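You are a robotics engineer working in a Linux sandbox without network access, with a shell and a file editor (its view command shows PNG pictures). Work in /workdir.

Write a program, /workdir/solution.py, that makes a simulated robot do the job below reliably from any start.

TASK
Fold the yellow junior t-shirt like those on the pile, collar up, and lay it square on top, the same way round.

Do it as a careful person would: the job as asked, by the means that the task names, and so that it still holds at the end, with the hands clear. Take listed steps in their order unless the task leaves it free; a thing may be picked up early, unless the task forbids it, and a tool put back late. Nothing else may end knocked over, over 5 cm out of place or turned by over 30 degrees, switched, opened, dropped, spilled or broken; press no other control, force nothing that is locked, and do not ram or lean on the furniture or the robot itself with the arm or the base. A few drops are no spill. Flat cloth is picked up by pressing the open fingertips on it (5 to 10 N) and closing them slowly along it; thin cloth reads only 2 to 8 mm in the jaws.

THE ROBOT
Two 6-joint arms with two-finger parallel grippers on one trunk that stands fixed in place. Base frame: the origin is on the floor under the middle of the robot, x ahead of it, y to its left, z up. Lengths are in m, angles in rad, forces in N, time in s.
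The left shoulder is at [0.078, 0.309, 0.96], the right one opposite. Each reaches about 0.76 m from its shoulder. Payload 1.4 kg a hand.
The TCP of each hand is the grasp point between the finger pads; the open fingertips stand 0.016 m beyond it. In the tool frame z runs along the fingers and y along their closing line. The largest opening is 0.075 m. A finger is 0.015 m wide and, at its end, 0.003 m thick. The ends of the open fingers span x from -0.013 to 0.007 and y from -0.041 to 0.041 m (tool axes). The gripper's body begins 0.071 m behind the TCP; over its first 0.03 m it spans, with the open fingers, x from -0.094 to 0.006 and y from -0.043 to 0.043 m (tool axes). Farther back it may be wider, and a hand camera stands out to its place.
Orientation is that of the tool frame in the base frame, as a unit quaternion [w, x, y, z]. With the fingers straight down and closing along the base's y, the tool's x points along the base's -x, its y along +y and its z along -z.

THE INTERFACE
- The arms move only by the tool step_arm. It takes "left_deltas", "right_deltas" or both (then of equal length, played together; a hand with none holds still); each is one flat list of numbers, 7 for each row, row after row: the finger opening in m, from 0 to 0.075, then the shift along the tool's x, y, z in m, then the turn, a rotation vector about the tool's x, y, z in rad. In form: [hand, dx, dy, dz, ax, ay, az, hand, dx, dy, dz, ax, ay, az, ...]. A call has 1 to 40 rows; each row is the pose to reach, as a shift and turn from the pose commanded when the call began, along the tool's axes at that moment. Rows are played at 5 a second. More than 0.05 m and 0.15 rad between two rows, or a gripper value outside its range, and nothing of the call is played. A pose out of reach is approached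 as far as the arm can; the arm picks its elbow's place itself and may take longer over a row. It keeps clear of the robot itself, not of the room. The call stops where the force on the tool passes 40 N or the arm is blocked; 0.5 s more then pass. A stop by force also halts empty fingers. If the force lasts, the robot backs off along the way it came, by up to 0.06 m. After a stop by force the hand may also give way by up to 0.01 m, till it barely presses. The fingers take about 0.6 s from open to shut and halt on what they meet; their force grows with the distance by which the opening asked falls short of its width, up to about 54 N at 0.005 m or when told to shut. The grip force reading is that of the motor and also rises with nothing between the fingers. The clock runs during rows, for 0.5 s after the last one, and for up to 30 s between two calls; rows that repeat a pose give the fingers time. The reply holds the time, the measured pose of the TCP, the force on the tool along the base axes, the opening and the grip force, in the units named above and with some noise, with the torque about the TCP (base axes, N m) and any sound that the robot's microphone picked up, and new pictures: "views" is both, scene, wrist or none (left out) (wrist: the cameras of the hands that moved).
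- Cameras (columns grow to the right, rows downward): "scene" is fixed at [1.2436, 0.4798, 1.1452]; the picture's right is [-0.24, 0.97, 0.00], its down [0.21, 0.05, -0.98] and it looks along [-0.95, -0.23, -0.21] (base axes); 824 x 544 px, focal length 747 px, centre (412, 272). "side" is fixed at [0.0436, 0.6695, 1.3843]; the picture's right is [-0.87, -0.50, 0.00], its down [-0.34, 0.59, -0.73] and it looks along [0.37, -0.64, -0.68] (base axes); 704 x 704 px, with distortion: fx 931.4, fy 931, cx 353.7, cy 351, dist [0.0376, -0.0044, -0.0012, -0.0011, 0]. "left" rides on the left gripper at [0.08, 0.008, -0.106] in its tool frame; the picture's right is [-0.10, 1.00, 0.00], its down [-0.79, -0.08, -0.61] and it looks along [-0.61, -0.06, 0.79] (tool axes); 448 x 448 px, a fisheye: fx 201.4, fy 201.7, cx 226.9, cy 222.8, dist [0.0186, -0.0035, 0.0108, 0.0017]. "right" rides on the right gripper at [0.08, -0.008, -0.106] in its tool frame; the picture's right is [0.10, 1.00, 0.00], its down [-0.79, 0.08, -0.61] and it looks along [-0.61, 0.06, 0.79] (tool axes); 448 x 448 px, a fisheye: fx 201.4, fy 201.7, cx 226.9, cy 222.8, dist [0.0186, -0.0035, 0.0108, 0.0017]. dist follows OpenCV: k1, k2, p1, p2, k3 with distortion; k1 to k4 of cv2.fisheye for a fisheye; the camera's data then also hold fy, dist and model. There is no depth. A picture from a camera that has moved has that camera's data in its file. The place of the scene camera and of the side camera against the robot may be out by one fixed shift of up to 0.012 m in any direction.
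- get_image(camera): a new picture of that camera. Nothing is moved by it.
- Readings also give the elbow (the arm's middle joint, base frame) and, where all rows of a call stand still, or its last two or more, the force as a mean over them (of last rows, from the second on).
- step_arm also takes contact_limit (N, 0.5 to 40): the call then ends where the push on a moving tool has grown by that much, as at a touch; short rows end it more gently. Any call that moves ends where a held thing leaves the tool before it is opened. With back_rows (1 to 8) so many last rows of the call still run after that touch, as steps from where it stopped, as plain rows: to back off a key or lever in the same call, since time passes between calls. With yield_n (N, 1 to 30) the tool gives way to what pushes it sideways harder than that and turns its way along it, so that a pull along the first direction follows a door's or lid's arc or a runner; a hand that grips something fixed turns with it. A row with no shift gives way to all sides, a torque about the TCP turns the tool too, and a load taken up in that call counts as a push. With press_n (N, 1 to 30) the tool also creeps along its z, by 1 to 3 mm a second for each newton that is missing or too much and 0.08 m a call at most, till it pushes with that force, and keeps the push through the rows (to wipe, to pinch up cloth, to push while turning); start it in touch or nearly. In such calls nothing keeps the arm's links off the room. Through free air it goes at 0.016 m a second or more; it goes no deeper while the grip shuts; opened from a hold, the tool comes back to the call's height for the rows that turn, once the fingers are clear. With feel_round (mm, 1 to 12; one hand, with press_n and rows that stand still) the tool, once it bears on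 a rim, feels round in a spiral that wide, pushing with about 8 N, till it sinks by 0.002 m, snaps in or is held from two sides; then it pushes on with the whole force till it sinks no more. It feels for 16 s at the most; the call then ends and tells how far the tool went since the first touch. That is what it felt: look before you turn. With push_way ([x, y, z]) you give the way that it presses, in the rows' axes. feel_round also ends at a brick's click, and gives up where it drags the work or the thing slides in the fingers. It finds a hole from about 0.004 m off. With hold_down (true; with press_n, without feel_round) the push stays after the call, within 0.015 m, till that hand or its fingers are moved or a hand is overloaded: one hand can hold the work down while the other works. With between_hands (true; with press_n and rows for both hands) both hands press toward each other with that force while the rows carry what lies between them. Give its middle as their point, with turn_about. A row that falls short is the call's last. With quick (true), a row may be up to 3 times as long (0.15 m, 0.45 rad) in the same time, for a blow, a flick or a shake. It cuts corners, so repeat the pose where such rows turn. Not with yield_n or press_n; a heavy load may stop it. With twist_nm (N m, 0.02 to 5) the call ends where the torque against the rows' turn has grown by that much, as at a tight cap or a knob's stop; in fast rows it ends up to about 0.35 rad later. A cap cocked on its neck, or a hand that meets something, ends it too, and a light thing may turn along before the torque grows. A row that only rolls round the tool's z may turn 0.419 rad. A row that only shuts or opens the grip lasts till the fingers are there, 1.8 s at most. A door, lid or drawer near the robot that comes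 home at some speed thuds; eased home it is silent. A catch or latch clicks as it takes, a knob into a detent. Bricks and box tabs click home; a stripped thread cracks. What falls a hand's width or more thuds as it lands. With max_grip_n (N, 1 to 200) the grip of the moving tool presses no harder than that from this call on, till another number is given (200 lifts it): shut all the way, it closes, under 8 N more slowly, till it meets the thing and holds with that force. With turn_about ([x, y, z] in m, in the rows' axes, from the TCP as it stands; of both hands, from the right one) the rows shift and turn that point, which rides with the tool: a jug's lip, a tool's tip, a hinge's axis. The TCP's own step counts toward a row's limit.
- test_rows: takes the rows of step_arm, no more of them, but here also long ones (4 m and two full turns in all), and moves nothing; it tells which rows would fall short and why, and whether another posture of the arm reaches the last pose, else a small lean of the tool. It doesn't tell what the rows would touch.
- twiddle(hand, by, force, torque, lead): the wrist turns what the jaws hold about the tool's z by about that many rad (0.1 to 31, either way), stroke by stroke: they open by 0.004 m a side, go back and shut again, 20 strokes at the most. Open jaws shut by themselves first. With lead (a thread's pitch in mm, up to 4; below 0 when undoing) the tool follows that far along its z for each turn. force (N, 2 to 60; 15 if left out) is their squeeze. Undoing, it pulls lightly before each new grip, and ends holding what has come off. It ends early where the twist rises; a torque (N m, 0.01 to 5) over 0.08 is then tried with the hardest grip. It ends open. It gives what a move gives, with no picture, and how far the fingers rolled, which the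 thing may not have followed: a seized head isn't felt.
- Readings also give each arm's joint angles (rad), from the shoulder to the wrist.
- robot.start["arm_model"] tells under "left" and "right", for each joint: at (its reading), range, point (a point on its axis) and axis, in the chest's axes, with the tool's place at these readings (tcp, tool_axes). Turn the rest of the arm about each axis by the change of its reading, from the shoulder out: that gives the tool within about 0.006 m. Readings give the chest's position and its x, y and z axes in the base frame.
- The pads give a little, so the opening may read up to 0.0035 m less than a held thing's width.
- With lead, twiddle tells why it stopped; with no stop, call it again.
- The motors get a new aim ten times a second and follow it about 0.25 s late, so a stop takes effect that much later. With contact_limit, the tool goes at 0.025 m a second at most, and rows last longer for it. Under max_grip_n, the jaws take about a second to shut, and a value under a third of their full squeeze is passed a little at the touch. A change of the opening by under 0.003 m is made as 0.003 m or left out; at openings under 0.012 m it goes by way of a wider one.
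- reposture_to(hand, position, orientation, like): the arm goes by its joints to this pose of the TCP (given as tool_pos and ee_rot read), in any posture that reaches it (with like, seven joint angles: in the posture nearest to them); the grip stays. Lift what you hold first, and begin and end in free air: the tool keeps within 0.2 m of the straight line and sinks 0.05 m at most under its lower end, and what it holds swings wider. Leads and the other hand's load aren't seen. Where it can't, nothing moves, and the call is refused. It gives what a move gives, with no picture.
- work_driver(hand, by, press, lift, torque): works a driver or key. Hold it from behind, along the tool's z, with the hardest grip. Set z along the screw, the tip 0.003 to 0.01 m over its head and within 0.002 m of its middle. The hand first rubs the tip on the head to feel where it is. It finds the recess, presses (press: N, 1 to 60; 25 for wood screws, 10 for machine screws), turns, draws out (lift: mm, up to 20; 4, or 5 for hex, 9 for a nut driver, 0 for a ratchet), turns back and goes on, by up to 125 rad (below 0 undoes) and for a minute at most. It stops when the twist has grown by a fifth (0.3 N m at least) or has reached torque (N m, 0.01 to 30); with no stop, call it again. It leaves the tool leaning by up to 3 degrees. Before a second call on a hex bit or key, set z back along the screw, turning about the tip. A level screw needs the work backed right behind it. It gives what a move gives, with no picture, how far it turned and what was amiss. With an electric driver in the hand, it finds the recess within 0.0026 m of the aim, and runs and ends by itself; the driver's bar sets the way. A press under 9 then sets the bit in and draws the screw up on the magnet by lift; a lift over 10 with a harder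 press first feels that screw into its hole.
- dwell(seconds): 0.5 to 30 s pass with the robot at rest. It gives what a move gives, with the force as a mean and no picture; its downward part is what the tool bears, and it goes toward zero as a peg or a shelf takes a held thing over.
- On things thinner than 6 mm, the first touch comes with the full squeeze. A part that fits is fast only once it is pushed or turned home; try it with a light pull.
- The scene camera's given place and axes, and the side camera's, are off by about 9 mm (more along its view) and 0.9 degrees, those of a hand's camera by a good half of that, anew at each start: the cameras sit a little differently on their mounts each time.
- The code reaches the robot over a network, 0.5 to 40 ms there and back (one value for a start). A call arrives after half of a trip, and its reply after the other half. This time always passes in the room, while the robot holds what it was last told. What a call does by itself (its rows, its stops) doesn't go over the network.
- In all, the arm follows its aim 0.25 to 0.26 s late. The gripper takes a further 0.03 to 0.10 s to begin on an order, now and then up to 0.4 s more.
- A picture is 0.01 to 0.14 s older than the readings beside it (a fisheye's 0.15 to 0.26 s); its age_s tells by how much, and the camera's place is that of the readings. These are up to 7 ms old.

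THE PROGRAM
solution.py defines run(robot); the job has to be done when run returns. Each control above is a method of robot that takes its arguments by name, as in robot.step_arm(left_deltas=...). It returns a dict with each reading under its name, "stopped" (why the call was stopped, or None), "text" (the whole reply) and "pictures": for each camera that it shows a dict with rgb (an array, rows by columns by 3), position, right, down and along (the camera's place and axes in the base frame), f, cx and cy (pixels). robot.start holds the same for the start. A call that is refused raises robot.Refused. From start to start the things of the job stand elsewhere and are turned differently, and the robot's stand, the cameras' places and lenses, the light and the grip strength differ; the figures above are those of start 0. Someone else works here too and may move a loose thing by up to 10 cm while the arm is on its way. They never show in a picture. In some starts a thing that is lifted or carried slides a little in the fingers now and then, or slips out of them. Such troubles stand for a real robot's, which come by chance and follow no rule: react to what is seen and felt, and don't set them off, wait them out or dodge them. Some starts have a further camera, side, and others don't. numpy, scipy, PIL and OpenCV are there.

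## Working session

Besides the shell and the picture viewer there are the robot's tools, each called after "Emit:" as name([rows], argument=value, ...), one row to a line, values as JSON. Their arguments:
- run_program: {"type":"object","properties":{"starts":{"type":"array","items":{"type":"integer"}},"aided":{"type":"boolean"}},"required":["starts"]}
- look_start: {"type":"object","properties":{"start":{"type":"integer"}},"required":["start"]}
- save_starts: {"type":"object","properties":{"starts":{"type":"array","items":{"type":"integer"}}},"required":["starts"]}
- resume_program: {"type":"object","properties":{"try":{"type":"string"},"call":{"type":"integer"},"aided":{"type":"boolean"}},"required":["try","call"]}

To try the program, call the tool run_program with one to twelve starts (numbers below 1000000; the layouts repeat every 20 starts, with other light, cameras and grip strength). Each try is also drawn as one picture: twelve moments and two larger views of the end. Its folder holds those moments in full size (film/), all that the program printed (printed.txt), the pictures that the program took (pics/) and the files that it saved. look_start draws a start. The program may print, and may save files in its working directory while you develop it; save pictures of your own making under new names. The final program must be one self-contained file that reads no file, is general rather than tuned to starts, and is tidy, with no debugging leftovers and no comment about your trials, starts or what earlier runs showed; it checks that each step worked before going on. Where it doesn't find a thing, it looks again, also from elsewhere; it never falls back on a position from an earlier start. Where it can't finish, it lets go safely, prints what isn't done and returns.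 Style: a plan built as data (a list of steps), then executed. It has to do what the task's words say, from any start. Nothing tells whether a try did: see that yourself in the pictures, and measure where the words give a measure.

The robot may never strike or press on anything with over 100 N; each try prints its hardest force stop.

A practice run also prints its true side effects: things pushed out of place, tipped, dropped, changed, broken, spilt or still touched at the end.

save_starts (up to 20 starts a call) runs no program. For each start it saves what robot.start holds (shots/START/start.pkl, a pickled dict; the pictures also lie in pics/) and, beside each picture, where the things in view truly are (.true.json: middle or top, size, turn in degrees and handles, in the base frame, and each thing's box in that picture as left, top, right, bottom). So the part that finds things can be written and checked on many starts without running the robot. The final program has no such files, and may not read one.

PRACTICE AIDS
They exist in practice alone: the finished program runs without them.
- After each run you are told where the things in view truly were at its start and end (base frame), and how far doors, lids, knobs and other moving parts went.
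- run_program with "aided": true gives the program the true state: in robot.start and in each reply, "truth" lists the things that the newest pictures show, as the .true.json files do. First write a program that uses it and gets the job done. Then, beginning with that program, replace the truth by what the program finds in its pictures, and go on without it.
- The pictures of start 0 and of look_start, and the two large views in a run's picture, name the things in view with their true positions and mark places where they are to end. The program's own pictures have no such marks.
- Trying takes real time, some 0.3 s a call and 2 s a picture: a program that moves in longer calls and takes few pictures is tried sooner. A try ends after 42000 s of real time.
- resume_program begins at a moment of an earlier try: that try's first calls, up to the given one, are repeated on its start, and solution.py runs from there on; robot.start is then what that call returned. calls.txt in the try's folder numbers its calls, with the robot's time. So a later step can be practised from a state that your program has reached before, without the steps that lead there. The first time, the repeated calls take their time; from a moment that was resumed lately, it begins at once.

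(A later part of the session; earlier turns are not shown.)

View /workdir/runs/098_start240/film.png

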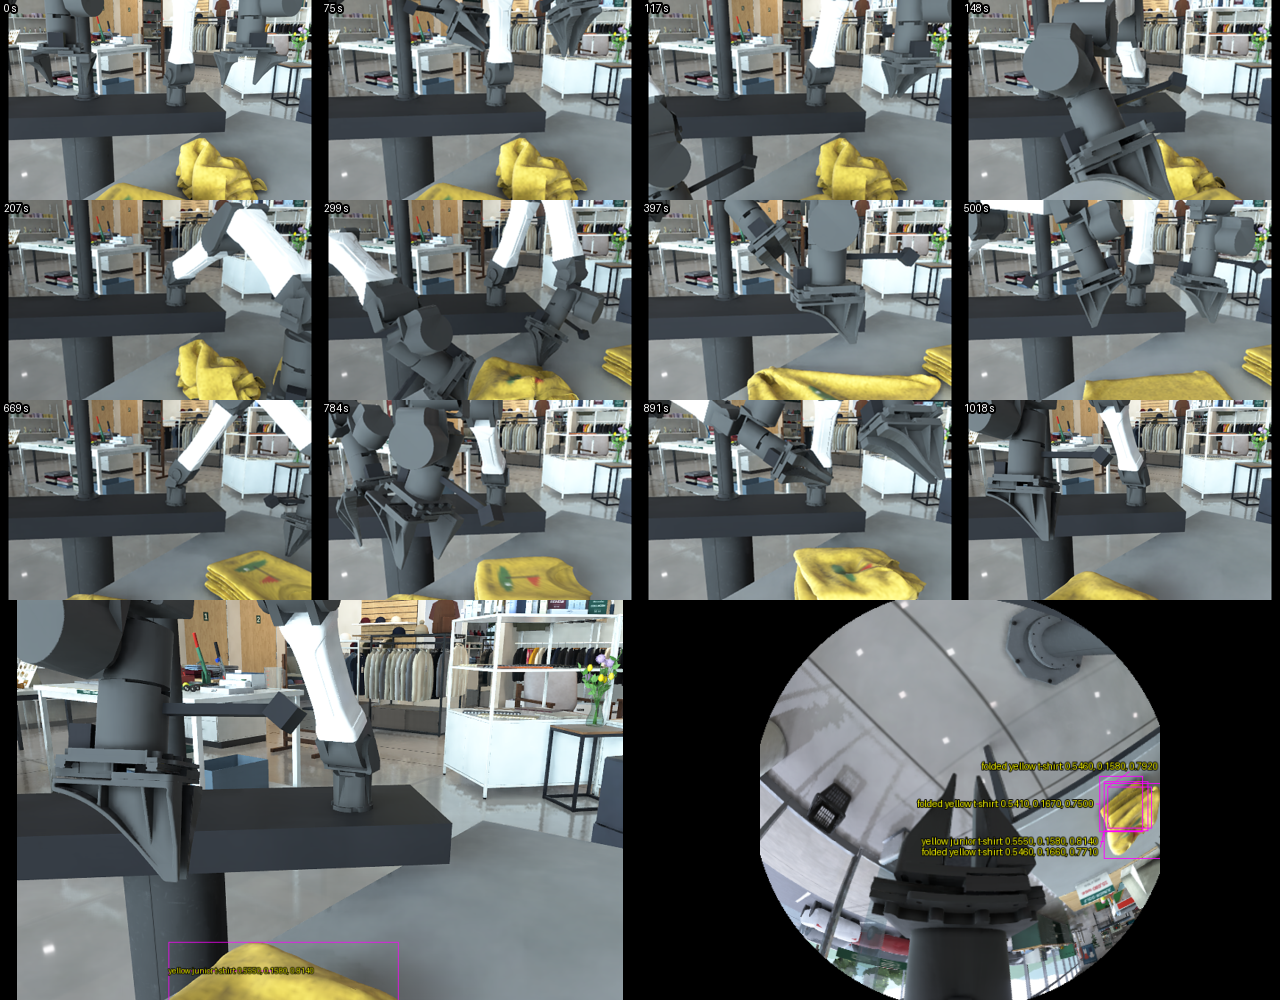

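```bash
cd /workdir; grep -vE "^\s*(step_arm|test_rows|reposture|get_image|dwell|\[)" runs/098_start240/log.txt | grep -vE "how|sink|level" | cut -c1-200 | tail -n +88; cat dev/states.py; sed -n 1,228p src/d_find.py
```

```text
== CK hang13 call 228 t=513.5
     ! right hand out of reach, approached as far as the arm can: row 1 (row 1: the arm can't take that pose from this posture; short by 0.0 m and 0.052 rad)
>> room_to_fold
>> fold_in_half
  truth open 0.90 hem [[0.326, 0.469, 0.752], [0.268, 0.184, 0.742]] sleeves [[0.534, 0.087, 0.751], [0.634, 0.402, 0.741]] neck [0.684, 0.216, 0.742] corners [[0.326, 0.469, 0.752], [0.256, 0.183, 0.
== CK print call 238 t=548.9
   flat Place(middle=array([0.584, 0.239, 0.   ]), heading=np.float64(-0.2783435352036643)) [-0.16   0.154] 1.0 0.133736
   take cost 0.10
   took [0.0029, 0.0029]
   width 0.269 tension 0.008
   width 0.289 tension 0.012
== CK hang15 call 246 t=566.0
>> fetch_pile
   stroke left Stroke(face=np.int64(3), side=np.float64(-0.035555555555555556), distance=np.float64(0.062)) Place(middle=array([0.404, 0.602, 0.   ]), heading=np.float64(0.5681735581963021))
  pile (0.406 0.607 30) true (0.404 0.603 31) (0.406 0.599 32) (0.408 0.598 33)
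   stroke left Stroke(face=np.int64(3), side=np.float64(0.03555555555555554), distance=np.float64(0.095)) Place(middle=array([0.429, 0.512, 0.   ]), heading=np.float64(-0.03143219074448955))
  pile (0.420 0.517 -14) true (0.418 0.516 -13) (0.414 0.515 -13) (0.414 0.514 -11)
   stroke left Stroke(face=np.int64(3), side=np.float64(-0.04266666666666667), distance=np.float64(0.084)) Place(middle=array([0.424, 0.439, 0.   ]), heading=np.float64(0.34055378399431))
  pile (0.425 0.444 21) true (0.424 0.441 22) (0.422 0.442 23) (0.423 0.440 24)
   stroke left Stroke(face=np.int64(3), side=np.float64(-0.04977777777777778), distance=np.float64(0.062)) Place(middle=array([0.459, 0.398, 0.   ]), heading=np.float64(0.8752092311977041))
  pile (0.457 0.404 48) true (0.457 0.400 49) (0.456 0.404 50) (0.455 0.405 52)
   stroke left Stroke(face=np.int64(1), side=np.float64(-0.04977777777777778), distance=np.float64(0.039999999999999994)) Place(middle=array([0.422, 0.427, 0.   ]), heading=np.float64(1.16444734145863
  pile (0.425 0.429 66) true (0.427 0.423 67) (0.429 0.421 67) (0.429 0.420 70)
   stroke left Stroke(face=np.int64(2), side=np.float64(-0.030000000000000002), distance=np.float64(0.095)) Place(middle=array([0.404, 0.337, 0.   ]), heading=np.float64(1.6134595047725857))
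  pile (0.415 0.346 91) true (0.417 0.343 92) (0.416 0.340 92) (0.414 0.340 95)
   stroke left Stroke(face=np.int64(2), side=np.float64(0.006000000000000003), distance=np.float64(0.028999999999999998)) Place(middle=array([0.415, 0.317, 0.   ]), heading=np.float64(1.55199379658976
  pile (0.415 0.322 86) true (0.416 0.318 87) (0.416 0.316 88) (0.414 0.315 91)
>> fold_onto_pile
  truth open 0.49 hem [[0.489, 0.161, 0.745], [0.696, -0.081, 0.746]] sleeves [[0.66, -0.113, 0.748], [0.455, 0.15, 0.742]] neck [0.617, 0.075, 0.742] corners [[0.431, 0.172, 0.76], [0.358, 0.025, 0.7
== CK print call 361 t=773.8
   half Place(middle=array([0.541, 0.005, 0.   ]), heading=np.float64(0.5732598209978517)) -0.12959529310547868 0.11853021130379532 (np.float64(-0.13982751403331134), np.float64(0.11853021130379532)) 
   edge -0.140
   take cost 0.02
   took [0.0062, 0.0054]
== CK hang17 call 368 t=799.2
>> pat_down
  truth open 0.29 hem [[0.368, 0.389, 0.804], [0.438, 0.351, 0.816]] sleeves [[0.43, 0.395, 0.812], [0.42, 0.298, 0.803]] neck [0.428, 0.425, 0.813] corners [[0.326, 0.409, 0.817], [0.31, 0.212, 0.819
== CK laid call 374 t=825.3
   top print (array([-0.027,  0.019,  0.   ]), np.float64(-0.03339198817891731))
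   bulges [array([ 51., -51.]), array([39., -8.]), array([-2., 66.]), array([ 15., -79.]), array([41., 79.]), array([-31., -76.]), array([-45.,  81.])]
    pat [('left', np.float64(0.016006669165402054))]
    pat [('left', np.float64(0.011420176549515104))]
    pat [('left', np.float64(0.011520765689983836))]
    pat [('left', np.float64(0.015781896810481033))]
    pat [('left', np.float64(0.011075450339891768))]
  truth open 0.30 hem [[0.368, 0.388, 0.804], [0.436, 0.352, 0.81]] sleeves [[0.43, 0.396, 0.811], [0.42, 0.298, 0.803]] neck [0.428, 0.428, 0.813] corners [[0.323, 0.411, 0.806], [0.31, 0.211, 0.81],
== CK laid call 391 t=869.4
   top print (array([-0.02 ,  0.011,  0.   ]), np.float64(-0.2208524473924003))
   bulges [array([ 49., -51.]), array([  6., -64.])]
    pat [('left', np.float64(0.01626772273840582))]
    pat [('left', np.float64(0.01567086034613574))]
  truth open 0.30 hem [[0.368, 0.388, 0.804], [0.436, 0.353, 0.81]] sleeves [[0.43, 0.397, 0.811], [0.42, 0.298, 0.803]] neck [0.428, 0.428, 0.812] corners [[0.323, 0.411, 0.806], [0.31, 0.211, 0.81],
== CK laid call 399 t=896.8
   top print (array([-0.022,  0.01 ,  0.   ]), np.float64(-0.20183973921975706))
>> return_pile
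   stroke left Stroke(face=np.int64(2), side=np.float64(0.054), distance=np.float64(0.039999999999999994)) Place(middle=array([0.409, 0.284, 0.   ]), heading=np.float64(1.155446254568652))
  pile (0.410 0.294 74) true (0.409 0.292 71) (0.412 0.292 72) (0.409 0.292 76)
   stroke left Stroke(face=np.int64(0), side=np.float64(0.047999999999999994), distance=np.float64(0.039999999999999994)) Place(middle=array([0.429, 0.329, 0.   ]), heading=np.float64(0.97812098211217
  pile (0.427 0.337 54) true (0.425 0.335 52) (0.423 0.342 53) (0.421 0.343 57)
   stroke left Stroke(face=np.int64(3), side=np.float64(0.049777777777777775), distance=np.float64(0.095)) Place(middle=array([0.479, 0.254, 0.   ]), heading=np.float64(0.17435967123624685))
  pile (0.473 0.248 2) true (0.471 0.249 -2) (0.470 0.249 -1) (0.469 0.252 3)
   stroke left Stroke(face=np.int64(3), side=np.float64(-0.064), distance=np.float64(0.073)) Place(middle=array([0.499, 0.188, 0.   ]), heading=np.float64(0.793241001999811))
  pile (0.505 0.191 49) true (0.503 0.190 48) (0.504 0.197 49) (0.498 0.199 54)
   stroke left Stroke(face=np.int64(3), side=np.float64(-0.014222222222222228), distance=np.float64(0.039999999999999994)) Place(middle=array([0.535, 0.167, 0.   ]), heading=np.float64(0.9474912128829
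  pile (0.548 0.160 50) true (0.546 0.158 49) (0.546 0.166 50) (0.541 0.167 55)
>> done
  final open 0.30 hem [[0.552, 0.242, 0.804], [0.583, 0.173, 0.81]] sleeves [[0.606, 0.21, 0.811], [0.536, 0.14, 0.803]] neck [0.625, 0.235, 0.812] corners [[0.531, 0.289, 0.806], [0.397, 0.142, 0.806
#!/usr/bin/env python3
"""states.py size rundir..: top view (robot below) at each heap/hem/print checkpoint"""
from devrun import *
from geo import sheet
from laid import top
ims=[]
for d in sys.argv[2:]:
  for f in sorted([f for t in('heap','hem','print') for f in glob.glob(f'/workdir/runs/{d}/ck_{t}_*.pkl')],key=os.path.getmtime):
    job,_,n,T=pickle.load(open(f,'rb')); sh=[t for t in T if t['name'].startswith('yellow')][0]; place=Place(job.middle,0)
    v=min(job.calibration.views[-4:],key=lambda v:length(at(v.position-job.middle,0))); im,px=top(v,place,.745,.3)
    for p,c in zip(sh['own_corners'],[(0,0,0),(0,0,0),(255,0,0),(0,0,255)]): cv2.circle(im,px(p),4,c,-1)
    cv2.putText(im,d.split('start')[1]+' '+os.path.basename(f).split('_')[1]+' %d'%n,(5,18),0,.6,(255,255,255),2); ims.append(im)
sheet(ims,5,'/workdir/v/s.png',int(sys.argv[1]))
# ---------------------------------------------------------------- finding things

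def disc(radius):
    return np.hypot(*np.mgrid[-radius:radius + 1, -radius:radius + 1]) < radius + 0.5


class Plot:
    """A square grid on the table, for pictures from above."""

    def __init__(self, middle, reach, cell):
        self.middle, self.cell = at(middle, 0), cell
        steps = np.arange(-reach, reach + cell / 2, cell)
        self.points = self.middle + np.stack(np.meshgrid(steps, steps, [0.0], indexing="ij"), -1)[:, :, 0]

    def seen(self, views, images, z):
        """Each view's image on the level z; not a number where that view is blocked."""
        points = self.points + z * UP
        return np.array([np.where(view.sample(view.clear, points) > 0.99, view.sample(image, points), np.nan)
                         for view, image in zip(views, images)])

    def cloth(self, views, z):
        """The cells on the level z that look yellow from everywhere."""
        seen = self.seen(views, [view.yellow for view in views], z)
        return (seen > 0.5).any(0) & ~(seen <= 0.5).any(0)


class Outline:
    """The convex outline of points on the table."""

    def __init__(self, points):
        self.edges = ConvexHull(np.asarray(points)[:, :2]).equations

    def depth(self, points):
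        """How far points lie inside; below zero, outside."""
        return -(points[..., :2] @ self.edges[:, :2].T + self.edges[:, 2]).max(-1)


def find_table(views, pile):
    """The table top: the rectangle round the area about the shirts that looks smooth from all sides."""
    plot = Plot(pile, 1.0, 0.005)
    logs = plot.seen(views, [np.log(view.rgb.mean(-1) + 8) for view in views], TABLE)
    slopes = np.sort(np.hypot(*np.gradient(ndimage.gaussian_filter(logs, (0, 1, 1), truncate=2), axis=(1, 2))), 0)
    slope = np.take_along_axis(slopes, np.isfinite(slopes).sum(0)[None] // 2 % len(views), 0)[0]
    near, ahead = length(plot.points - plot.middle) < 0.45, plot.points[..., 0] > 0.17
    labels, _ = ndimage.label(ndimage.binary_opening(ahead & (slope < 3 * np.nanpercentile(slope[near], 20)), disc(6)))
    top = labels == np.bincount(labels[near & (labels > 0)]).argmax()
    top |= plot.cloth(views, TABLE) & near & ahead & (length(plot.points - plot.middle) < 0.16)
    return Outline(cv2.boxPoints(cv2.minAreaRect(plot.points[top][:, :2].astype(np.float32))))


def rectangle(place, back, front, half_width):
    """Points round a rectangle about a place, or about many."""
    along, across = combinations([back, (back + front) / 2, front], [-half_width, 0, half_width])
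    offsets = np.column_stack([along, across, np.zeros(9)])
    return np.asarray(place.middle)[..., None, :] + offsets @ turn(2, -np.asarray(place.heading))


def pile_points(place):
    return rectangle(place, -HALF[0], *HALF)


Print = namedtuple("Print", "view flag green")  # a view, and the pixels of the flag and of the green under it


def blobs(view, mask, z, least, most):
    """The pixels that show the middles of the mask's patches whose area on the level z fits."""
    labels, count = ndimage.label(mask)
    rim = ndimage.binary_dilation(~view.clear, iterations=3)
    for label, box in enumerate(ndimage.find_objects(labels), 1):
        rows, columns = np.array(np.nonzero(labels[box] == label)) + [[box[0].start], [box[1].start]]
        if len(rows) >= 6 and not rim[rows, columns].any():
            pixels = np.column_stack([columns, rows])
            points = view.ground(pixels, z)
            areas = abs(np.cross(view.ground(pixels + [1, 0], z) - points, view.ground(pixels + [0, 1], z) - points)[:, 2])
            if least < areas.sum() < most:
                yield view.pixels(areas @ points / areas.sum())


def prints(views, z, near, within):
    """Every sight of the shirts' print near a spot, taken to lie on the level z."""
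    found = []
    for view in views:
        green = ndimage.binary_fill_holes(ndimage.binary_closing(view.green))
        greens = list(blobs(view, green, z, 0.0011, 0.0035))
        for flag in blobs(view, view.red, z, 0.0002, 0.0016):
            point = view.ground(flag, z)
            found += [Print(view, flag, spot) for spot in greens
                      if 0.046 < length(point - view.ground(spot, z)) < 0.07 and length(point - at(near, z)) < within]
    return found


def place_of(sights, z):
    """Where a folded shirt lies, from sights of its print; near sights count most."""
    flags, greens = (np.array([sight.view.ground(sight[part], z) for sight in sights]) for part in (1, 2))
    weights = np.linalg.norm(flags - [sight.view.position for sight in sights], axis=1) ** -4.0
    flag, green = (np.average(points, axis=0, weights=weights) for points in (flags, greens))
    heading = bearing(flag - green) - bearing(FLAG - GREEN)
    return Place(at(flag - turn(2, heading) @ FLAG, 0), wrap(heading))


def agreeing(sights, z):
    """The largest group of sights that show the print at one place."""
    flags = np.array([sight.view.ground(sight.flag, z) for sight in sights]).reshape(-1, 3)
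    close = np.linalg.norm(flags[:, None] - flags, axis=-1) < 0.045
    return [sight for sight, member in zip(sights, max(close, key=sum, default=[])) if member]


def relief(views, plot):
    """The height of the cloth on the pile: for each cell, the level on which the views' shading agrees best."""
    levels = PILE_TOP + np.arange(-0.016, 0.07, 0.002)
    shades = [np.log(view.rgb[..., :2].mean(-1) + 8) for view in views]
    scores = []
    for z in levels:
        points, patterns = plot.points + z * UP, []
        for view, shade in zip(views, shades):
            pattern = view.sample(shade, points)
            pattern -= ndimage.gaussian_filter(pattern, 2)
            patterns.append(view.sample(view.yellow, points) * pattern / np.sqrt(ndimage.gaussian_filter(pattern ** 2, 2) + 1e-5))
        scores.append(np.sum(patterns, 0) ** 2 - np.sum(np.square(patterns), 0))
    scores = ndimage.gaussian_filter(np.array(scores), (0.8, 2.5, 2.5))
    heights = np.where(scores.max(0) > 1.4, levels[scores.argmax(0)], levels[0])
    return ndimage.grey_opening(ndimage.median_filter(heights, 7), footprint=disc(4))


def bulges(views, pile):
    """The spots where the shirt on the pile stands up, the highest first."""
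    plot = Plot(pile.middle, 0.17, 0.002)
    excess = np.maximum(0, relief(views, plot) - PILE_TOP - 0.031)
    excess = ndimage.gaussian_filter(excess, 2) * (excess > 0) * (Outline(pile_points(pile)).depth(plot.points) > 0.012)
    spots = []
    while excess.any():
        spots.append(plot.points[np.unravel_index(excess.argmax(), excess.shape)])
        excess[length(plot.points - spots[-1]) < 0.045] = 0
    return spots


def rim(plot, cloth, step=0.002):
    """Evenly spaced points round the largest patch, anticlockwise, as complex numbers."""
    cells = max(cv2.findContours(cloth.astype(np.uint8), cv2.RETR_EXTERNAL, cv2.CHAIN_APPROX_NONE)[0], key=len)[:, 0]
    points = ndimage.gaussian_filter1d(plot.points[cells[:, 1], cells[:, 0]] @ [1, 1j, 0], 1, mode="wrap")
    points = np.r_[points, points[0]]
    way = np.r_[0, np.cumsum(abs(np.diff(points)))]
    return np.interp(np.arange(0, way[-1], step), way, points)


def flat(number):
    """The point or direction on the table that a complex number stands for."""
    return np.stack([number.real, number.imag, 0 * number.real], -1)


def right_angles(points, step=0.002):
    """Where a rim makes a clean right angle: the corner, the ways of its long and short leg, and the misfit."""
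    found = []
    for points, left in ((points, 1j), (points[::-1], -1j)):
        offsets = np.arange(-32, 20)
        ideal = np.where(offsets < 0, 1, left) * offsets * step
        parts = points[(np.arange(len(points))[:, None] + offsets) % len(points)]
        ways = np.exp(1j * np.angle(parts @ (ideal - ideal.mean()).conj()))
        corners = parts.mean(1) - ways * ideal.mean()
        misfits = np.sqrt((abs(parts - corners[:, None] - ways[:, None] * ideal) ** 2).mean(1))
        best = (misfits == ndimage.minimum_filter1d(misfits, 21, mode="wrap")) & (misfits < 0.003)
        found += zip(corners[best], -ways[best], left * ways[best], misfits[best])
    return found


class Shape:
    """The loose shirt as seen from above."""

    def __init__(self, views, plot, table, pile):
        self.plot, self.table = plot, table
        room = (table.depth(plot.points) > -0.06) & (Outline(pile_points(pile)).depth(plot.points) < -0.012)
        labels, _ = ndimage.label(ndimage.binary_opening(plot.cloth(views, TABLE + 0.004) & room, disc(round(0.004 / plot.cell))))
        self.cloth = ndimage.binary_fill_holes(labels == 1 + np.bincount(labels.ravel(), minlength=2)[1:].argmax())
        self.area = self.cloth.sum() * plot.cell ** 2
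        if self.area < 0.01:
            raise Setback("the loose shirt is not in sight")
        self.sights = ndimage.binary_dilation(self.cloth, iterations=25) & (
            plot.seen(views, [view.yellow for view in views], TABLE + 0.004) > 0.5)
        self.rim = rim(plot, self.cloth)
        self.middle = plot.points[self.cloth].mean(0)

    def cuff(self):
        """A corner that lies flat and looks square from most sides, and the ways of its long and short edge."""
        found = [angle for sight in self.sights if (sight & self.cloth).sum() > 700
                 for angle in right_angles(rim(self.plot, sight)) if abs(angle[0] - self.rim).min() < 0.018]
        if not found:
            return None
        corners, longs, shorts, misfits = map(np.array, zip(*found))
        votes = ((abs(corners[:, None] - corners) < 0.02) & (abs(longs[:, None] - longs) < 0.3)
                 & (abs(shorts[:, None] - shorts) < 0.3)) / (1 + (misfits / 0.0012) ** 2)
        return [flat(np.average(part, weights=max(votes, key=sum))) for part in (corners, longs, shorts)]

    def end(self, heading):
        """The left and the right corner of the end that points against this heading."""
        points = flat(self.rim)
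        along = points @ unit(heading)
        points = points[along < along.min() + 0.14]
        return [points[(points @ unit(heading + side * 0.75 * np.pi)).argmax()] for side in (1, -1)]

    def around(self, place):
        """The rim as seen from a place: ahead and to the left, as complex numbers."""
        return (self.rim - place.middle @ [1, 1j, 0]) * np.exp(-1j * place.heading)

    def squared(self, place):
        """The place, turned square to the shirt's straight edges behind it."""
        points = self.around(place)
        slants = np.angle((np.roll(points, 15) - np.roll(points, -15)) ** 4) / 4
        edges = (points.real < -0.06) & (abs(slants) < 0.3) & (self.table.depth(flat(self.rim)) > 0.015)
        return Place(place.middle, place.heading + (np.median(slants[edges]) if edges.any() else 0))

    def span(self, place, band):
        """How far the shirt reaches back and ahead along a band through a place."""
        points = self.around(place)
        points = points[abs(points.imag) < band].real
        return (points.min(), points.max()) if len(points) else (0.0, 0.0)

    def covers(self, place, back, front, half_width):
        """The share that the shirt covers of a rectangle about a place, as far as that is on the table."""
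        inside = Outline(rectangle(place, back, front, half_width)).depth(self.plot.points) > 0
        return self.cloth[inside & (self.table.depth(self.plot.points) > 0.015)].mean()

    def outermost(self, heading):
        points = flat(self.rim)
        return points[(points @ unit(heading)).argmax()]

    def farthest(self, point):
        points = flat(self.rim)
        return points[length(points - point).argmax()]
```

```bash
cd /workdir/dev; rm -f ../v/s.png; python3 states.py 300 098_start240 098_start260 098_start280
```

```text
(no output)
```

View /workdir/v/s.png

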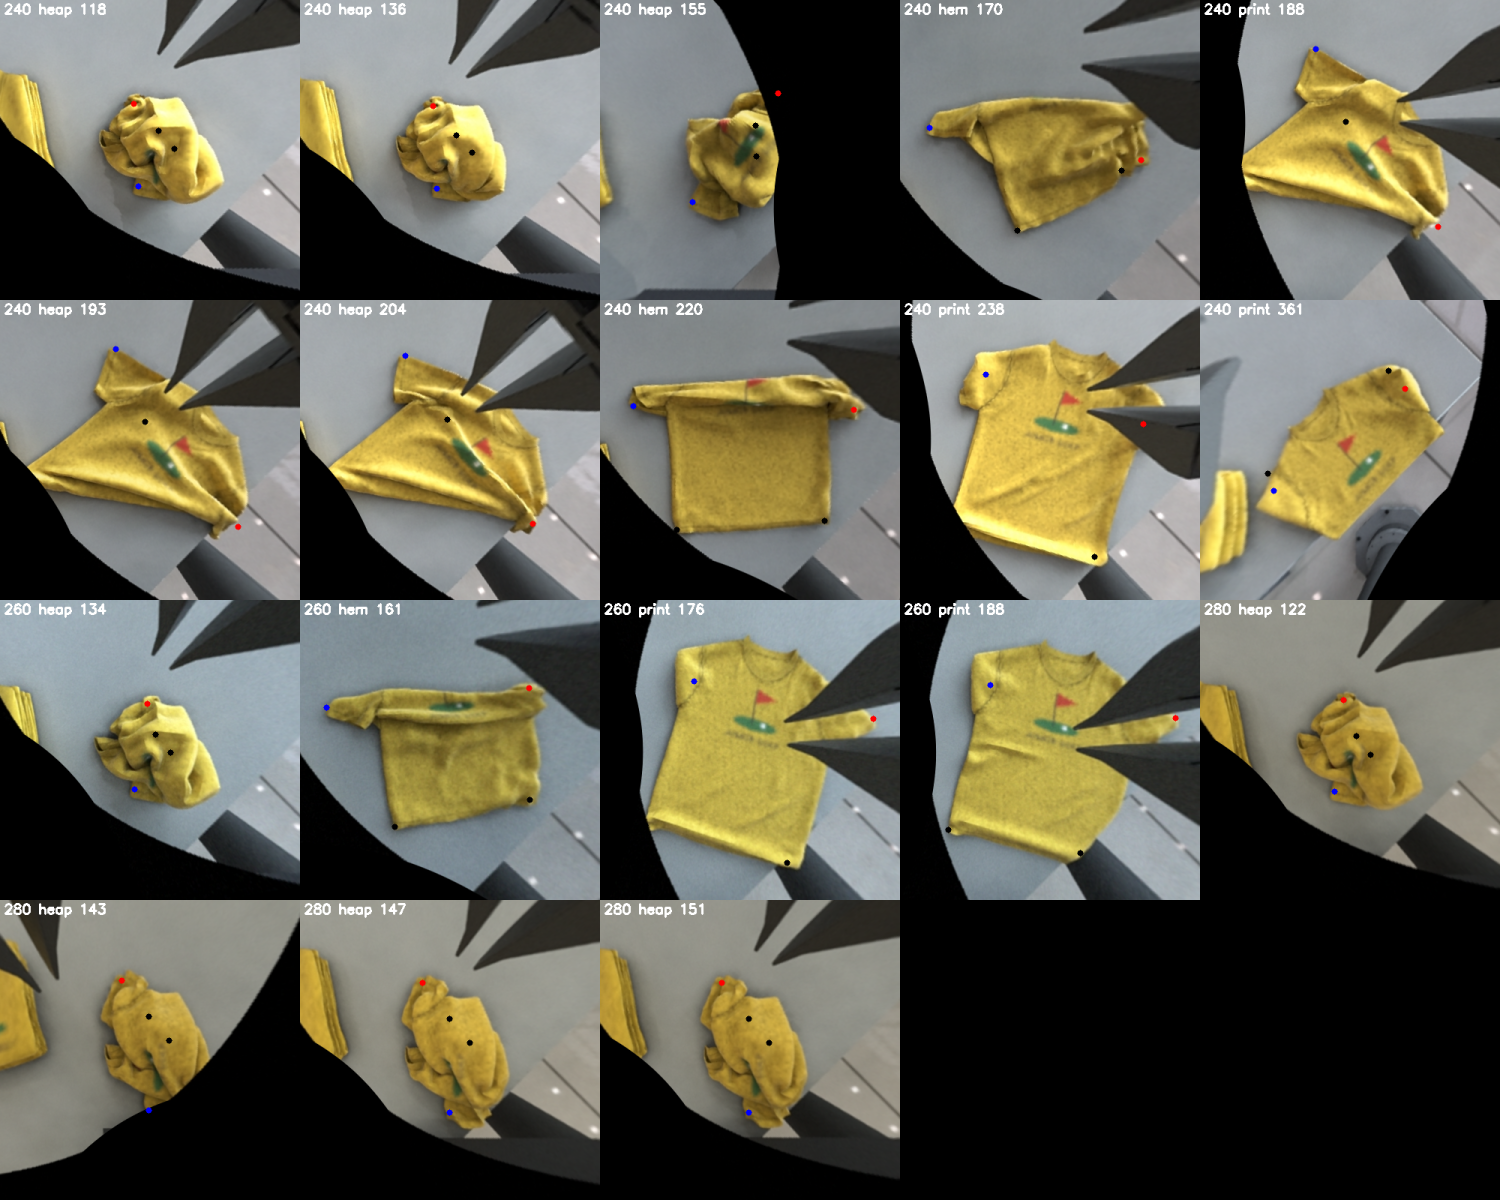

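```bash
cd /workdir; cat src/b_arm.py
```

```text
# ---------------------------------------------------------------- the arms

class Arm:
    """Kinematics of one arm. Joints: heading, shoulder, elbow, wrist pitch, wrist yaw, roll."""

    UPPER, FORE, BEND, WRIST, SHOULDER = 0.264, 0.2522, 0.24, 0.0739, 0.02
    TIP = np.array([-0.003, 0.0, 0.016])  # fingertip from the TCP, tool axes
    HAND = np.array([0.0437, 0.0, 0.1665]) + TIP  # fingertip from the wrist
    LOW = np.array([-2.5, -1.5, 0.0, -1.536, -1.536, -2.059])
    HIGH = np.array([2.5, 2.059, 3.054, 1.536, 1.536, 2.059])
    STIFFNESS = np.array([46.0, 70.0, 65.0, 20.0, 10.0, 4.0])
    # How far friction keeps each joint behind its aim, at least and for the weight it bears; how far it sags.
    FRICTION, FRICTION_BY_WEIGHT, SAG = np.array([[4.8, 2, 9, 8.5, 8, 8], [0, 9.5, 0, 0, 0, 0], [0, 2, 2, 1, 0, 0]]) / 1000
    # Outermost points of the hand from the fingertip: camera, rail ends, motor.
    CORNERS = np.array([[0.086, 0, -0.138], [-0.037, 0.065, -0.116], [-0.037, -0.065, -0.116],
                        [-0.087, 0, -0.116]])
    # The arm as balls: link, centre in the link's axes, radius.
    BALLS = np.array([
        (0, 0, 0, .12, .04), (0, 0, 0, .2, .046), (0, 0, 0, .273, .062),
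        (1, -.035, 0, .06, .062), (1, -.032, 0, .121, .04), (1, 0, 0, .186, .036),
        (2, 0, 0, .013, .048), (2, 0, 0, .083, .036), (2, -.069, 0, .076, .034),
        (3, -.047, 0, -.14, .034), (3, -.05, .03, -.095, .028), (3, -.05, -.03, -.095, .028),
        (3, -.085, 0, -.095, .02), (3, .085, 0, -.13, .018), (3, -.02, 0, -.05, .022),
        (3, 0, 0, -.01, .01)])
    # Errors found by calibration: joint zeros, sag under weight, camera turn, camera shift, base shift.
    USUAL = np.r_[np.zeros(6), rad([0, 0.25, -1.3, 0.6, 0.5, 0]), np.zeros(9)]
    SPREAD = np.r_[[0.04] * 6, rad([0.01, 0.1, 0.4, 0.3, 0.5, 0.3]), [0.007] * 3, [0.004] * 3, [0.01] * 3]

    def __init__(self, hand):
        self.nominal_base = np.array([0.06, 0.3 if hand == "left" else -0.3, 0.96])
        self.errors = self.USUAL.copy()
        self.parked = self.solve(self.base * [1, 1.4, 1] + [0.3, 0, 0], downward(0))[0]

    @property
    def base(self):
        return self.nominal_base + self.errors[18:]

    def links(self, q):
        """Origin and frame of upper arm, forearm, wrist and hand (the last at the fingertip)."""
        heading = turn(2, q[..., 0])
        upper = heading @ turn(1, q[..., 1])
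        fore = upper @ turn(1, q[..., 2] - self.BEND)
        wrist = upper @ turn(1, q[..., 2] + q[..., 3])
        tool = wrist @ turn(0, -q[..., 4]) @ turn(2, q[..., 5])
        shoulder = self.base + self.SHOULDER * heading[..., 0]
        elbow = shoulder + self.UPPER * upper[..., 2]
        hinge = elbow + self.FORE * fore[..., 2]
        tip = hinge + self.WRIST * wrist[..., 2] + tool @ self.HAND
        return [Pose(shoulder, upper), Pose(elbow, fore), Pose(hinge, wrist), Pose(tip, tool)]

    def pose(self, q):
        return self.links(q)[3]

    def solve(self, tip, frame):
        """Joints for a pose, and the arm's length that is left to spare."""
        wrist = tip - frame @ self.HAND - self.base
        heading = np.arctan2(wrist[..., 1], wrist[..., 0])
        local = turn(2, -heading) @ frame
        pitch = np.arctan2(local[..., 0, 2], local[..., 2, 2]) % (2 * np.pi)
        local = turn(1, -pitch) @ local
        yaw = np.arcsin(np.clip(local[..., 1, 2], -1, 1))
        roll = np.arctan2(-local[..., 0, 1], local[..., 0, 0])
        out = np.hypot(wrist[..., 0], wrist[..., 1]) - self.SHOULDER - self.WRIST * np.sin(pitch)
        up = wrist[..., 2] - self.WRIST * np.cos(pitch)
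        span = np.hypot(out, up)
        bend = np.arccos(np.clip((span ** 2 - self.UPPER ** 2 - self.FORE ** 2)
                                 / (2 * self.UPPER * self.FORE), -1, 1))
        shoulder = np.arctan2(out, up) - np.arctan2(self.FORE * np.sin(bend),
                                                    self.UPPER + self.FORE * np.cos(bend))
        elbow = bend + self.BEND
        q = np.stack([heading, shoulder, elbow, pitch - shoulder - elbow, yaw, roll], -1)
        return q, self.UPPER + self.FORE - span

    def freedom(self, q, spare, tip, frame):
        """How far a posture is from joint limits, full stretch and the robot's own beam."""
        read = q - self.errors[:6]
        limits = (np.minimum(read - self.LOW, self.HIGH - read) * [1, 1, 1, 1, 1, 2]).min(-1)
        points = tip[..., None, :] + np.vstack([self.CORNERS, np.zeros(3)]) @ np.swapaxes(frame, -1, -2)
        beam = np.maximum(points[..., 0] - 0.185, abs(points[..., 1]) - 0.53).min(-1)
        wrist = (tip - frame @ self.HAND - [0.205, np.inf, 0.89]).max(-1)
        return np.minimum(limits, 8 * np.minimum(spare, np.minimum(beam, wrist)))

    def postures(self, tip, frame):
        """Joints, frames and freedom for poses, the roll being given up where it runs out."""
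        roll = self.solve(tip, frame)[0][..., 5] - self.errors[5]
        frame = frame @ turn(2, np.clip(roll, -2, 2) - roll)
        q, spare = self.solve(tip, frame)
        return q, frame, self.freedom(q, spare, np.broadcast_to(tip, q.shape[:-1] + (3,)), frame)

    def balls(self, q):
        """The balls' centres where the robot itself takes them to be."""
        links = self.links(q - self.errors[:6])
        return np.stack([links[int(b[0])].tip + links[int(b[0])].frame @ b[1:4] for b in self.BALLS], -2) - self.errors[18:]

    def axes(self, q):
        """A point on each joint's axis, and its direction."""
        upper, fore, wrist, hand = self.links(q)
        centre = wrist.tip + self.WRIST * wrist.frame[..., 2]
        across = upper.frame[..., 1]
        return (np.stack([self.base + 0 * centre, upper.tip, fore.tip, wrist.tip, centre, centre], -2),
                np.stack([UP + 0 * centre, across, across, across, -wrist.frame[..., 0],
                          hand.frame[..., 2]], -2))

    def torques(self, q, point, force):
        points, directions = self.axes(q)
        return (np.cross(point[..., None, :] - points, force) * directions).sum(-1)

    def weight(self, q):
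        """The torque of the arm's weight in each joint, as a share of its usual size."""
        points = self.axes(q)[0]
        hand = points[..., 4, :] + self.pose(q).frame @ [0.005, 0, 0.05]
        masses = [(points[..., 1:3, :].mean(-2), 1.4, 2), (points[..., 2:4, :].mean(-2), 1.0, 3),
                  (points[..., 4, :], 0.8, 4), (hand, 0.7, 6)]
        total = sum(self.torques(q, centre, -9.8 * mass * UP) * (np.arange(6) < borne_by)
                    for centre, mass, borne_by in masses)
        return total / [1, 8, 5, 1, 0.5, 0.5]

    def misreading(self, q):
        """True joint angles less those that the motors read."""
        return self.errors[:6] + self.errors[6:12] * self.weight(q)

    def as_read(self, q):
        return q - self.misreading(q - self.misreading(q))

    def pressing(self, q, force):
        """The aim under which the soft arm stays at q and pushes with that force."""
        return q + self.torques(q, self.pose(q).tip, force[..., None, :]) / self.STIFFNESS

    def trailing(self, path):
        """By how much the joints stay short of their aim along a path, from its second posture on."""
        senses = np.tanh(np.diff(path, axis=0) / (0.3 * length(np.diff(self.pose(path).tip, axis=0))[:, None] + 1e-6))
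        return np.vstack([np.zeros(6), (self.FRICTION + self.FRICTION_BY_WEIGHT * self.weight(path[1:])) * senses - self.SAG])


def gap(left, right):
    """Clearance between two arms given as balls."""
    radii = Arm.BALLS[:, 4]
    distance = np.linalg.norm(left[..., :, None, :] - right[..., None, :, :], axis=-1)
    return (distance - radii[:, None] - radii).min((-1, -2))


class Motion:
    """Moves the arms. Poses are true ones; what the motors are told is corrected for their errors."""

    LEANS = rad(np.array([(out, side) for out in np.arange(-40, 105, 4) for side in np.arange(-32, 33, 8)]))
    GAP = 0.028
    log = staticmethod(lambda *a: None)  # DEV
    trace = []  # DEV
    CLEAR = 0.003

    def __init__(self, robot):
        self.robot = robot
        self.reply = robot.start
        self.arms = {hand: Arm(hand) for hand in HANDS}
        self.aim = {hand: self.reading(hand) for hand in HANDS}
        self.jaws = {hand: min(0.075, self.opening(hand)) for hand in HANDS}

    def reading(self, hand):
        w, x, y, z = self.reply[hand + "_ee_rot"]
        frame = Rotation.from_quat([x, y, z, w]).as_matrix()
        arm = self.arms[hand]
        return arm.solve(self.reply[hand + "_tool_pos"] + frame @ Arm.TIP + arm.errors[18:], frame)[0]

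    def opening(self, hand):
        return self.reply[hand + "_opening"]

    def aimed(self, hand):
        return self.aim[hand] + self.arms[hand].misreading(self.aim[hand])

    def reached(self, hand):
        q = self.reading(hand)
        return q + self.arms[hand].misreading(q)

    def pose(self, hand):
        return self.arms[hand].pose(self.aimed(hand))

    def tip(self, hand):
        return self.arms[hand].pose(self.reached(hand)).tip

    def lag(self, hand):
        return self.tip(hand) - self.pose(hand).tip

    def height(self, hand):
        return self.tip(hand)[2]

    def play(self, rows, jaws=None, views="none", tries=3, **options):
        """Send rows of joint angles; jaws is one opening, or one for each row."""
        count = len(next(iter(rows.values())))
        deltas, ends = {}, {}
        for hand, q in rows.items():
            arm = self.arms[hand]
            aims = arm.as_read(np.asarray(q)[:40])
            openings = np.broadcast_to(self.jaws[hand] if jaws is None else jaws, count)[:40]
            start, poses = arm.pose(self.aim[hand]), arm.pose(aims)
            shift = (poses.tip - start.tip - (poses.frame - start.frame) @ Arm.TIP) @ start.frame
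            deltas[hand + "_deltas"] = np.column_stack([openings, shift, rotvec(start.frame, poses.frame)]).ravel().tolist()
            ends[hand] = aims[-1], float(openings[-1])
        self.reply = self.robot.step_arm(views=views if count <= 40 else "none", **deltas, **options)
        stopped, short = self.reply["stopped"], re.search(r"out of reach.*?row (\d+)", self.reply["text"])
        for hand, (aim, opening) in ends.items():
            self.aim[hand], self.jaws[hand] = aim, opening
            if stopped or short:
                self.aim_anew(hand, settle=not stopped)
        if stopped or (short and not tries):
            raise Setback(f"a move ended early ({stopped or 'out of reach'})")
        if short or count > 40:
            first, lead = (min(int(short[1]), count - 1), 3) if short else (40, 1)
            rest = {hand: [*np.linspace(self.aimed(hand), q[first], lead + 1)[1:], *q[first + 1:]] for hand, q in rows.items()}
            if np.ndim(jaws):
                jaws = [jaws[first]] * lead + list(jaws[first + 1:])
            self.play(rest, jaws, views, tries - bool(short), **options)

    def aim_anew(self, hand, settle):
        """Take up the aim from where the hand is; after a pose out of reach the robot has to be told so."""
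        self.aim[hand] = self.reading(hand)
        if settle:
            try:
                position, orientation, like = (np.asarray(self.reply[f"{hand}_{name}"]).tolist()
                                               for name in ("tool_pos", "ee_rot", "joint angles"))
                self.reply = self.robot.reposture_to(hand=hand, position=position, orientation=orientation, like=like)
            except self.robot.Refused:
                pass

    def follow(self, paths, speed, hold=0, **options):
        """Play closely spaced joint paths at a steady pace."""
        pace = 1e-6
        for hand, q in paths.items():
            tip, frame = self.arms[hand].pose(q)
            shifts = np.linalg.norm(np.diff(tip - frame @ Arm.TIP, axis=0), axis=1)
            turns = np.linalg.norm(rotvec(frame[:-1], frame[1:]), axis=1)
            pace = np.maximum(pace, np.maximum(shifts / (speed / 5), turns / 0.13))
        clock = np.r_[0, np.cumsum(pace)]
        count = int(np.ceil(clock[-1]))
        times = np.arange(1, count + hold + 1) / count * clock[-1]
        self.play({hand: np.column_stack([np.interp(times, clock, joint) for joint in q.T])
                   for hand, q in paths.items()}, **options)

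    def options(self, hand, pose, level, before=None, line=np.zeros(3)):
        """Postures that lean away from a pose, with the cost of each; turning a line that the hand holds costs extra."""
        arm = self.arms[hand]
        heading = bearing(pose.tip - arm.base)
        leans = self.LEANS @ [unit(heading - np.pi / 2), unit(heading)]
        q, frame, freedom = arm.postures(pose.tip, spin(leans) @ pose.frame)
        lowest = pose.tip[2] + (frame[:, 2] @ Arm.CORNERS.T).min(-1)
        fault = 40 * np.maximum(0, 0.1 - freedom) + 150 * np.maximum(0, TABLE + 0.025 - lowest)
        cost = self.LEANS ** 2 @ [1, 1.5] + level * frame[:, 2, 1] ** 2 + length(frame @ (line @ pose.frame) - line) ** 2 + fault
        if before is not None:
            cost = cost + 0.3 * ((q - before) ** 2).sum(-1)
        return q, cost

    def parking(self):
        """The one posture of each hand that is out of the way."""
        return {hand: (arm.parked[None], np.zeros(1)) for hand, arm in self.arms.items()}

    def pick(self, options):
        """The cheapest of the hands' postures that keep the arms apart, and their cost."""
        best = []
        for hand in HANDS:
            q, cost = options.get(hand, (self.aimed(hand)[None], np.zeros(1)))
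            order = np.argsort(cost)[:60]
            best.append((q[order], cost[order]))
        for count in (1, 12, 60):
            left, right = (self.arms[hand].balls(q[:count]) for hand, (q, _) in zip(HANDS, best))
            tight = np.maximum(0, self.GAP - gap(left[:, None], right[None]))
            if not tight.all():
                break
        total = best[0][1][:count, None] + best[1][1][None, :count] + 150 * tight
        picks = np.unravel_index(total.argmin(), total.shape)
        return {hand: q[i] for hand, (q, _), i in zip(HANDS, best, picks) if hand in options}, total.min()

    def choose(self, poses, level=0.0, before=None, straight=False):
        """Joints as near to the poses as reach and room allow, and their cost; straight spares the line between the hands."""
        line = 1.5 * unit(bearing(poses["left"].tip - poses["right"].tip)) if straight else np.zeros(3)
        return self.pick({hand: self.options(hand, pose, level, before and before[hand], line)
                          for hand, pose in poses.items()})

    def carry(self, waypoints, speed=0.15, exact=False, **options):
        """Move the fingertips along straight lines through waypoints, each a pose for each hand."""
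        last = {hand: self.pose(hand) for hand in waypoints[0]}
        chosen = [{hand: self.aimed(hand) for hand in last}]
        for goal in waypoints:
            shifts = {hand: goal[hand].tip - last[hand].tip for hand in last}
            turns = {hand: rotvec(last[hand].frame, goal[hand].frame) for hand in last}
            count = int(max(length(shifts[hand]) / 0.03 + length(turns[hand]) / 0.25 for hand in last)) + 1
            for share in np.arange(1, count + 1) / count:
                poses = {hand: Pose(tip + share * shifts[hand], frame @ spin(share * turns[hand]))
                         for hand, (tip, frame) in last.items()}
                chosen.append(self.choose(poses, before=chosen[-1], straight=exact)[0])
            last = goal
        paths = {hand: np.array([q[hand] for q in chosen]) for hand in last}
        self.follow({hand: q + exact * self.arms[hand].trailing(q) for hand, q in paths.items()}, speed, **options)

    def sweep(self, hand, poses, forces, speed, steer=0.0):
        """Move a fingertip exactly from pose to pose, making up for friction, for the forces it exerts,
        and for that share of its drift."""
        arm, start, before, drift = self.arms[hand], self.reached(hand), np.zeros(3), np.zeros(3)
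        for tip, frame, force in zip(*poses, forces):
            end = arm.solve(tip - drift, frame)[0]
            q = arm.solve(np.linspace(arm.pose(start).tip, tip - drift, 9), arm.pose(np.linspace(start, end, 9)).frame)[0]
            aims = arm.pressing(q, np.linspace(before, force, 9)) + arm.trailing(q)
            self.follow({hand: np.vstack([self.aimed(hand), aims[1:]])}, speed)
            start, before, drift = end, force, np.clip(drift + steer * (self.tip(hand) - tip), -0.012, 0.012)
            self.trace.append((hand, self.tip(hand), tip))  # DEV

    def sink(self, hand):
        """Lower a hand in small steps till it stands on the table; gives the height read there."""
        for step in range(7):
            before, (tip, frame) = self.height(hand), self.pose(hand)
            self.play({hand: [self.arms[hand].solve(tip - 0.006 * UP, frame)[0]]})
            self.log('    sink %.4f' % (before - self.height(hand)))  # DEV
            if step and before - self.height(hand) < 0.003 and before < TABLE + 0.02:
                break
        return self.height(hand)

    def push(self, hand, poses, forces):
        """Feel for the table, then go through these poses and forces, just clear of it."""
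        self.jaws[hand] = 0.002
        self.hover({hand: select(poses, 0)})
        tip, frame = select(poses, [0, 0])
        self.sweep(hand, Pose(tip + np.outer([0.05, 0.013], UP), frame), np.zeros((2, 3)), 0.08)
        level = self.sink(hand) - tip[0, 2]
        self.log('    level %.4f' % level)  # DEV
        poses = Pose(poses.tip + (self.CLEAR + (level if -0.008 < level < 0.016 else 0)) * UP, poses.frame)
        self.trace.clear()  # DEV
        self.sweep(hand, poses, forces, 0.06, 0.7)
        self.report({hand: (poses, forces)})  # DEV
        self.rise([hand])

    def drag(self, hand, spot, way, distance, force):
        """Press the closed fingertips on what lies at a pose, and draw them along in short steps, ever harder till they move."""
        self.jaws[hand] = 0.002
        self.hover({hand: spot})
        self.touch({hand: spot})
        arm, start, gone, pull = self.arms[hand], self.tip(hand), -0.01, 0.0
        while gone < distance - 0.008 and pull < 17:
            aim = arm.pressing(arm.solve(start + (gone + 0.01) * way, spot.frame)[0], pull * way - force * UP)
            self.follow({hand: np.array([self.aimed(hand), aim])}, 0.08)
            before, gone = gone, (self.tip(hand) - start) @ way
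            pull += gone - before < 0.006
        self.log('    dragged', pull, self.tip(hand) - start)  # DEV
        self.follow({hand: np.array([self.aimed(hand), self.reached(hand)])}, 0.1)
        self.rise([hand])

    def shift(self, shifts, speed=0.15, **options):
        """Move hands by a vector each, without turning them."""
        poses = {hand: self.pose(hand) for hand in shifts}
        self.carry([{hand: Pose(tip + shifts[hand], frame) for hand, (tip, frame) in poses.items()}],
                   speed, **options)

    def glide(self, joints, **options):
        """Go through free air by the joints, on a route that keeps the arms apart and off the work."""
        start = {hand: self.aimed(hand) for hand in HANDS}
        goal = {**start, **joints}
        parked = {hand: arm.parked for hand, arm in self.arms.items()}
        detours = [[], [{**start, "left": goal["left"]}], [{**start, "right": goal["right"]}],
                   [{**start, "left": parked["left"]}, {**goal, "left": parked["left"]}],
                   [{**start, "right": parked["right"]}, {**goal, "right": parked["right"]}], [parked]]
        routes = []
        for detour in detours:
            stops = [start, *detour, goal]
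            paths = {hand: np.vstack([np.linspace(a[hand], b[hand], 30) for a, b in zip(stops, stops[1:])])
                     for hand in HANDS}
            routes.append((self.hazard(paths), len(routes), paths))
            if routes[-1][0] < 0.002:
                break
        paths = min(routes)[2]
        self.follow({hand: q for hand, q in paths.items() if hand in joints or np.ptp(q, axis=0).any()},
                    0.22, **options)

    def hazard(self, paths):
        """By how much a route comes too near the other arm, the robot's beam or the work."""
        def worse(values, enough):
            return max(0, min(enough, values[0], values[-1]) - values.min())

        total = worse(gap(*(self.arms[hand].balls(paths[hand]) for hand in HANDS)), self.GAP)
        for hand, q in paths.items():
            tip, frame = self.arms[hand].pose(q)
            total += worse(tip[:, 2], TRAVEL - 0.03) + worse(self.arms[hand].freedom(q, 1, tip, frame), 0.05)
        return total

    def hover(self, spots):
        """Go to above these poses; a hand with none goes out of the way."""
        options = self.parking()
        for hand, (tip, frame) in spots.items():
            options[hand] = self.options(hand, Pose(at(tip, max(TRAVEL - 0.01, tip[2] + 0.05)), frame), 0)
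        self.glide(self.pick(options)[0])

    def rise(self, hands):
        self.shift({hand: max(0.02, TRAVEL - self.pose(hand).tip[2]) * UP for hand in hands}, 0.12)

    def touch(self, spots):
        """Lower the fingertips till they meet what lies at these poses; gives how they trailed in the air."""
        self.carry([{hand: Pose(tip + 0.03 * UP, frame) for hand, (tip, frame) in spots.items()}], 0.12, hold=1)
        lags = {hand: self.lag(hand) for hand in spots}
        free = dict(spots)
        for height in np.arange(0.002, -0.035, -0.008):
            self.follow({hand: np.array([self.aimed(hand), self.arms[hand].solve(tip - lags[hand] + height * UP, frame)[0]])
                         for hand, (tip, frame) in free.items()}, 0.06)
            free = {hand: spot for hand, spot in free.items() if (self.lag(hand) - lags[hand])[2] < 0.004}
            if not free:
                return lags
        raise Setback("the fingertips met nothing")

    def levelled(self, spots, pile):
        """Poses near these, clear of the pile, in which both fingertips of each hand are on one level, and their cost."""
        options, twists = self.parking(), rad([0, -20, 20, -40, 40])
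        for hand, (tip, frame) in spots.items():
            q, costs = zip(*(self.options(hand, Pose(tip, turn(2, twist) @ frame), 12) for twist in twists))
            q, costs = np.concatenate(q), (costs + 1.5 * twists[:, None] ** 2).ravel()
            frames = self.arms[hand].pose(q).frame
            overhang = frames[..., 2] @ frame[:, 0]  # the fingers' wide backs would catch cloth
            corners = tip + Arm.CORNERS @ frames.transpose(0, 2, 1)
            bump = np.minimum(pile.depth(corners) + 0.04, PILE_TOP + 0.035 - corners[..., 2]).max(1)
            options[hand] = q, costs + 5 * np.maximum(0, overhang - 0.35) + 150 * np.maximum(0, bump)
        joints, cost = self.pick(options)
        return {hand: self.arms[hand].pose(joints[hand]) for hand in spots}, cost

    def pinch(self, spots, jaws, force=8.0):
        """Press the open fingertips on the cloth at these poses and close them along it."""
        self.jaws.update(dict.fromkeys(spots, jaws))
        self.hover(spots)
        lags = self.touch(spots)
        rows = {}
        for hand, (tip, frame) in spots.items():
            arm = self.arms[hand]
            tip = at(tip, min(self.height(hand), tip[2] + 0.008)) - lags[hand] * [1, 1, 0.5]
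            aim = arm.pressing(arm.solve(tip, frame)[0], -force * UP)
            rows[hand] = [(self.aimed(hand) + aim) / 2] + [aim - [0, 0.0005 * row, 0, 0, 0, 0] for row in range(7)]
        self.play(rows, [jaws] * 2 + [0] * 6, max_grip_n=40)

    def pat(self, point, pile):
        """Press lightly on a point on the pile, with the hand that reaches it best."""
        spots, _ = min((self.levelled({hand: Pose(point, downward(bearing(point - arm.base)))}, pile)
                        for hand, arm in self.arms.items()), key=lambda choice: choice[1])
        self.jaws.update(dict.fromkeys(spots, 0.03))
        self.hover(spots)
        self.carry([spots], 0.06, hold=5)
        self.log('    pat', [(h, self.height(h) - PILE_TOP) for h in spots])  # DEV
        self.rise(spots)

    def tension(self):
        """By how much the cloth between the hands holds them back."""
        across = self.pose("left").tip - self.pose("right").tip
        return (self.lag("right") - self.lag("left")) @ across / length(across)

    def let_go(self, hands, jaws=0.03):
        """Open the fingers, draw them back out of the cloth and rise."""
        self.play({hand: [self.aimed(hand)] * 3 for hand in hands}, jaws)
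        self.shift({hand: -0.05 * self.pose(hand).frame[:, 2] for hand in hands}, 0.1)
        self.rise(hands)
```

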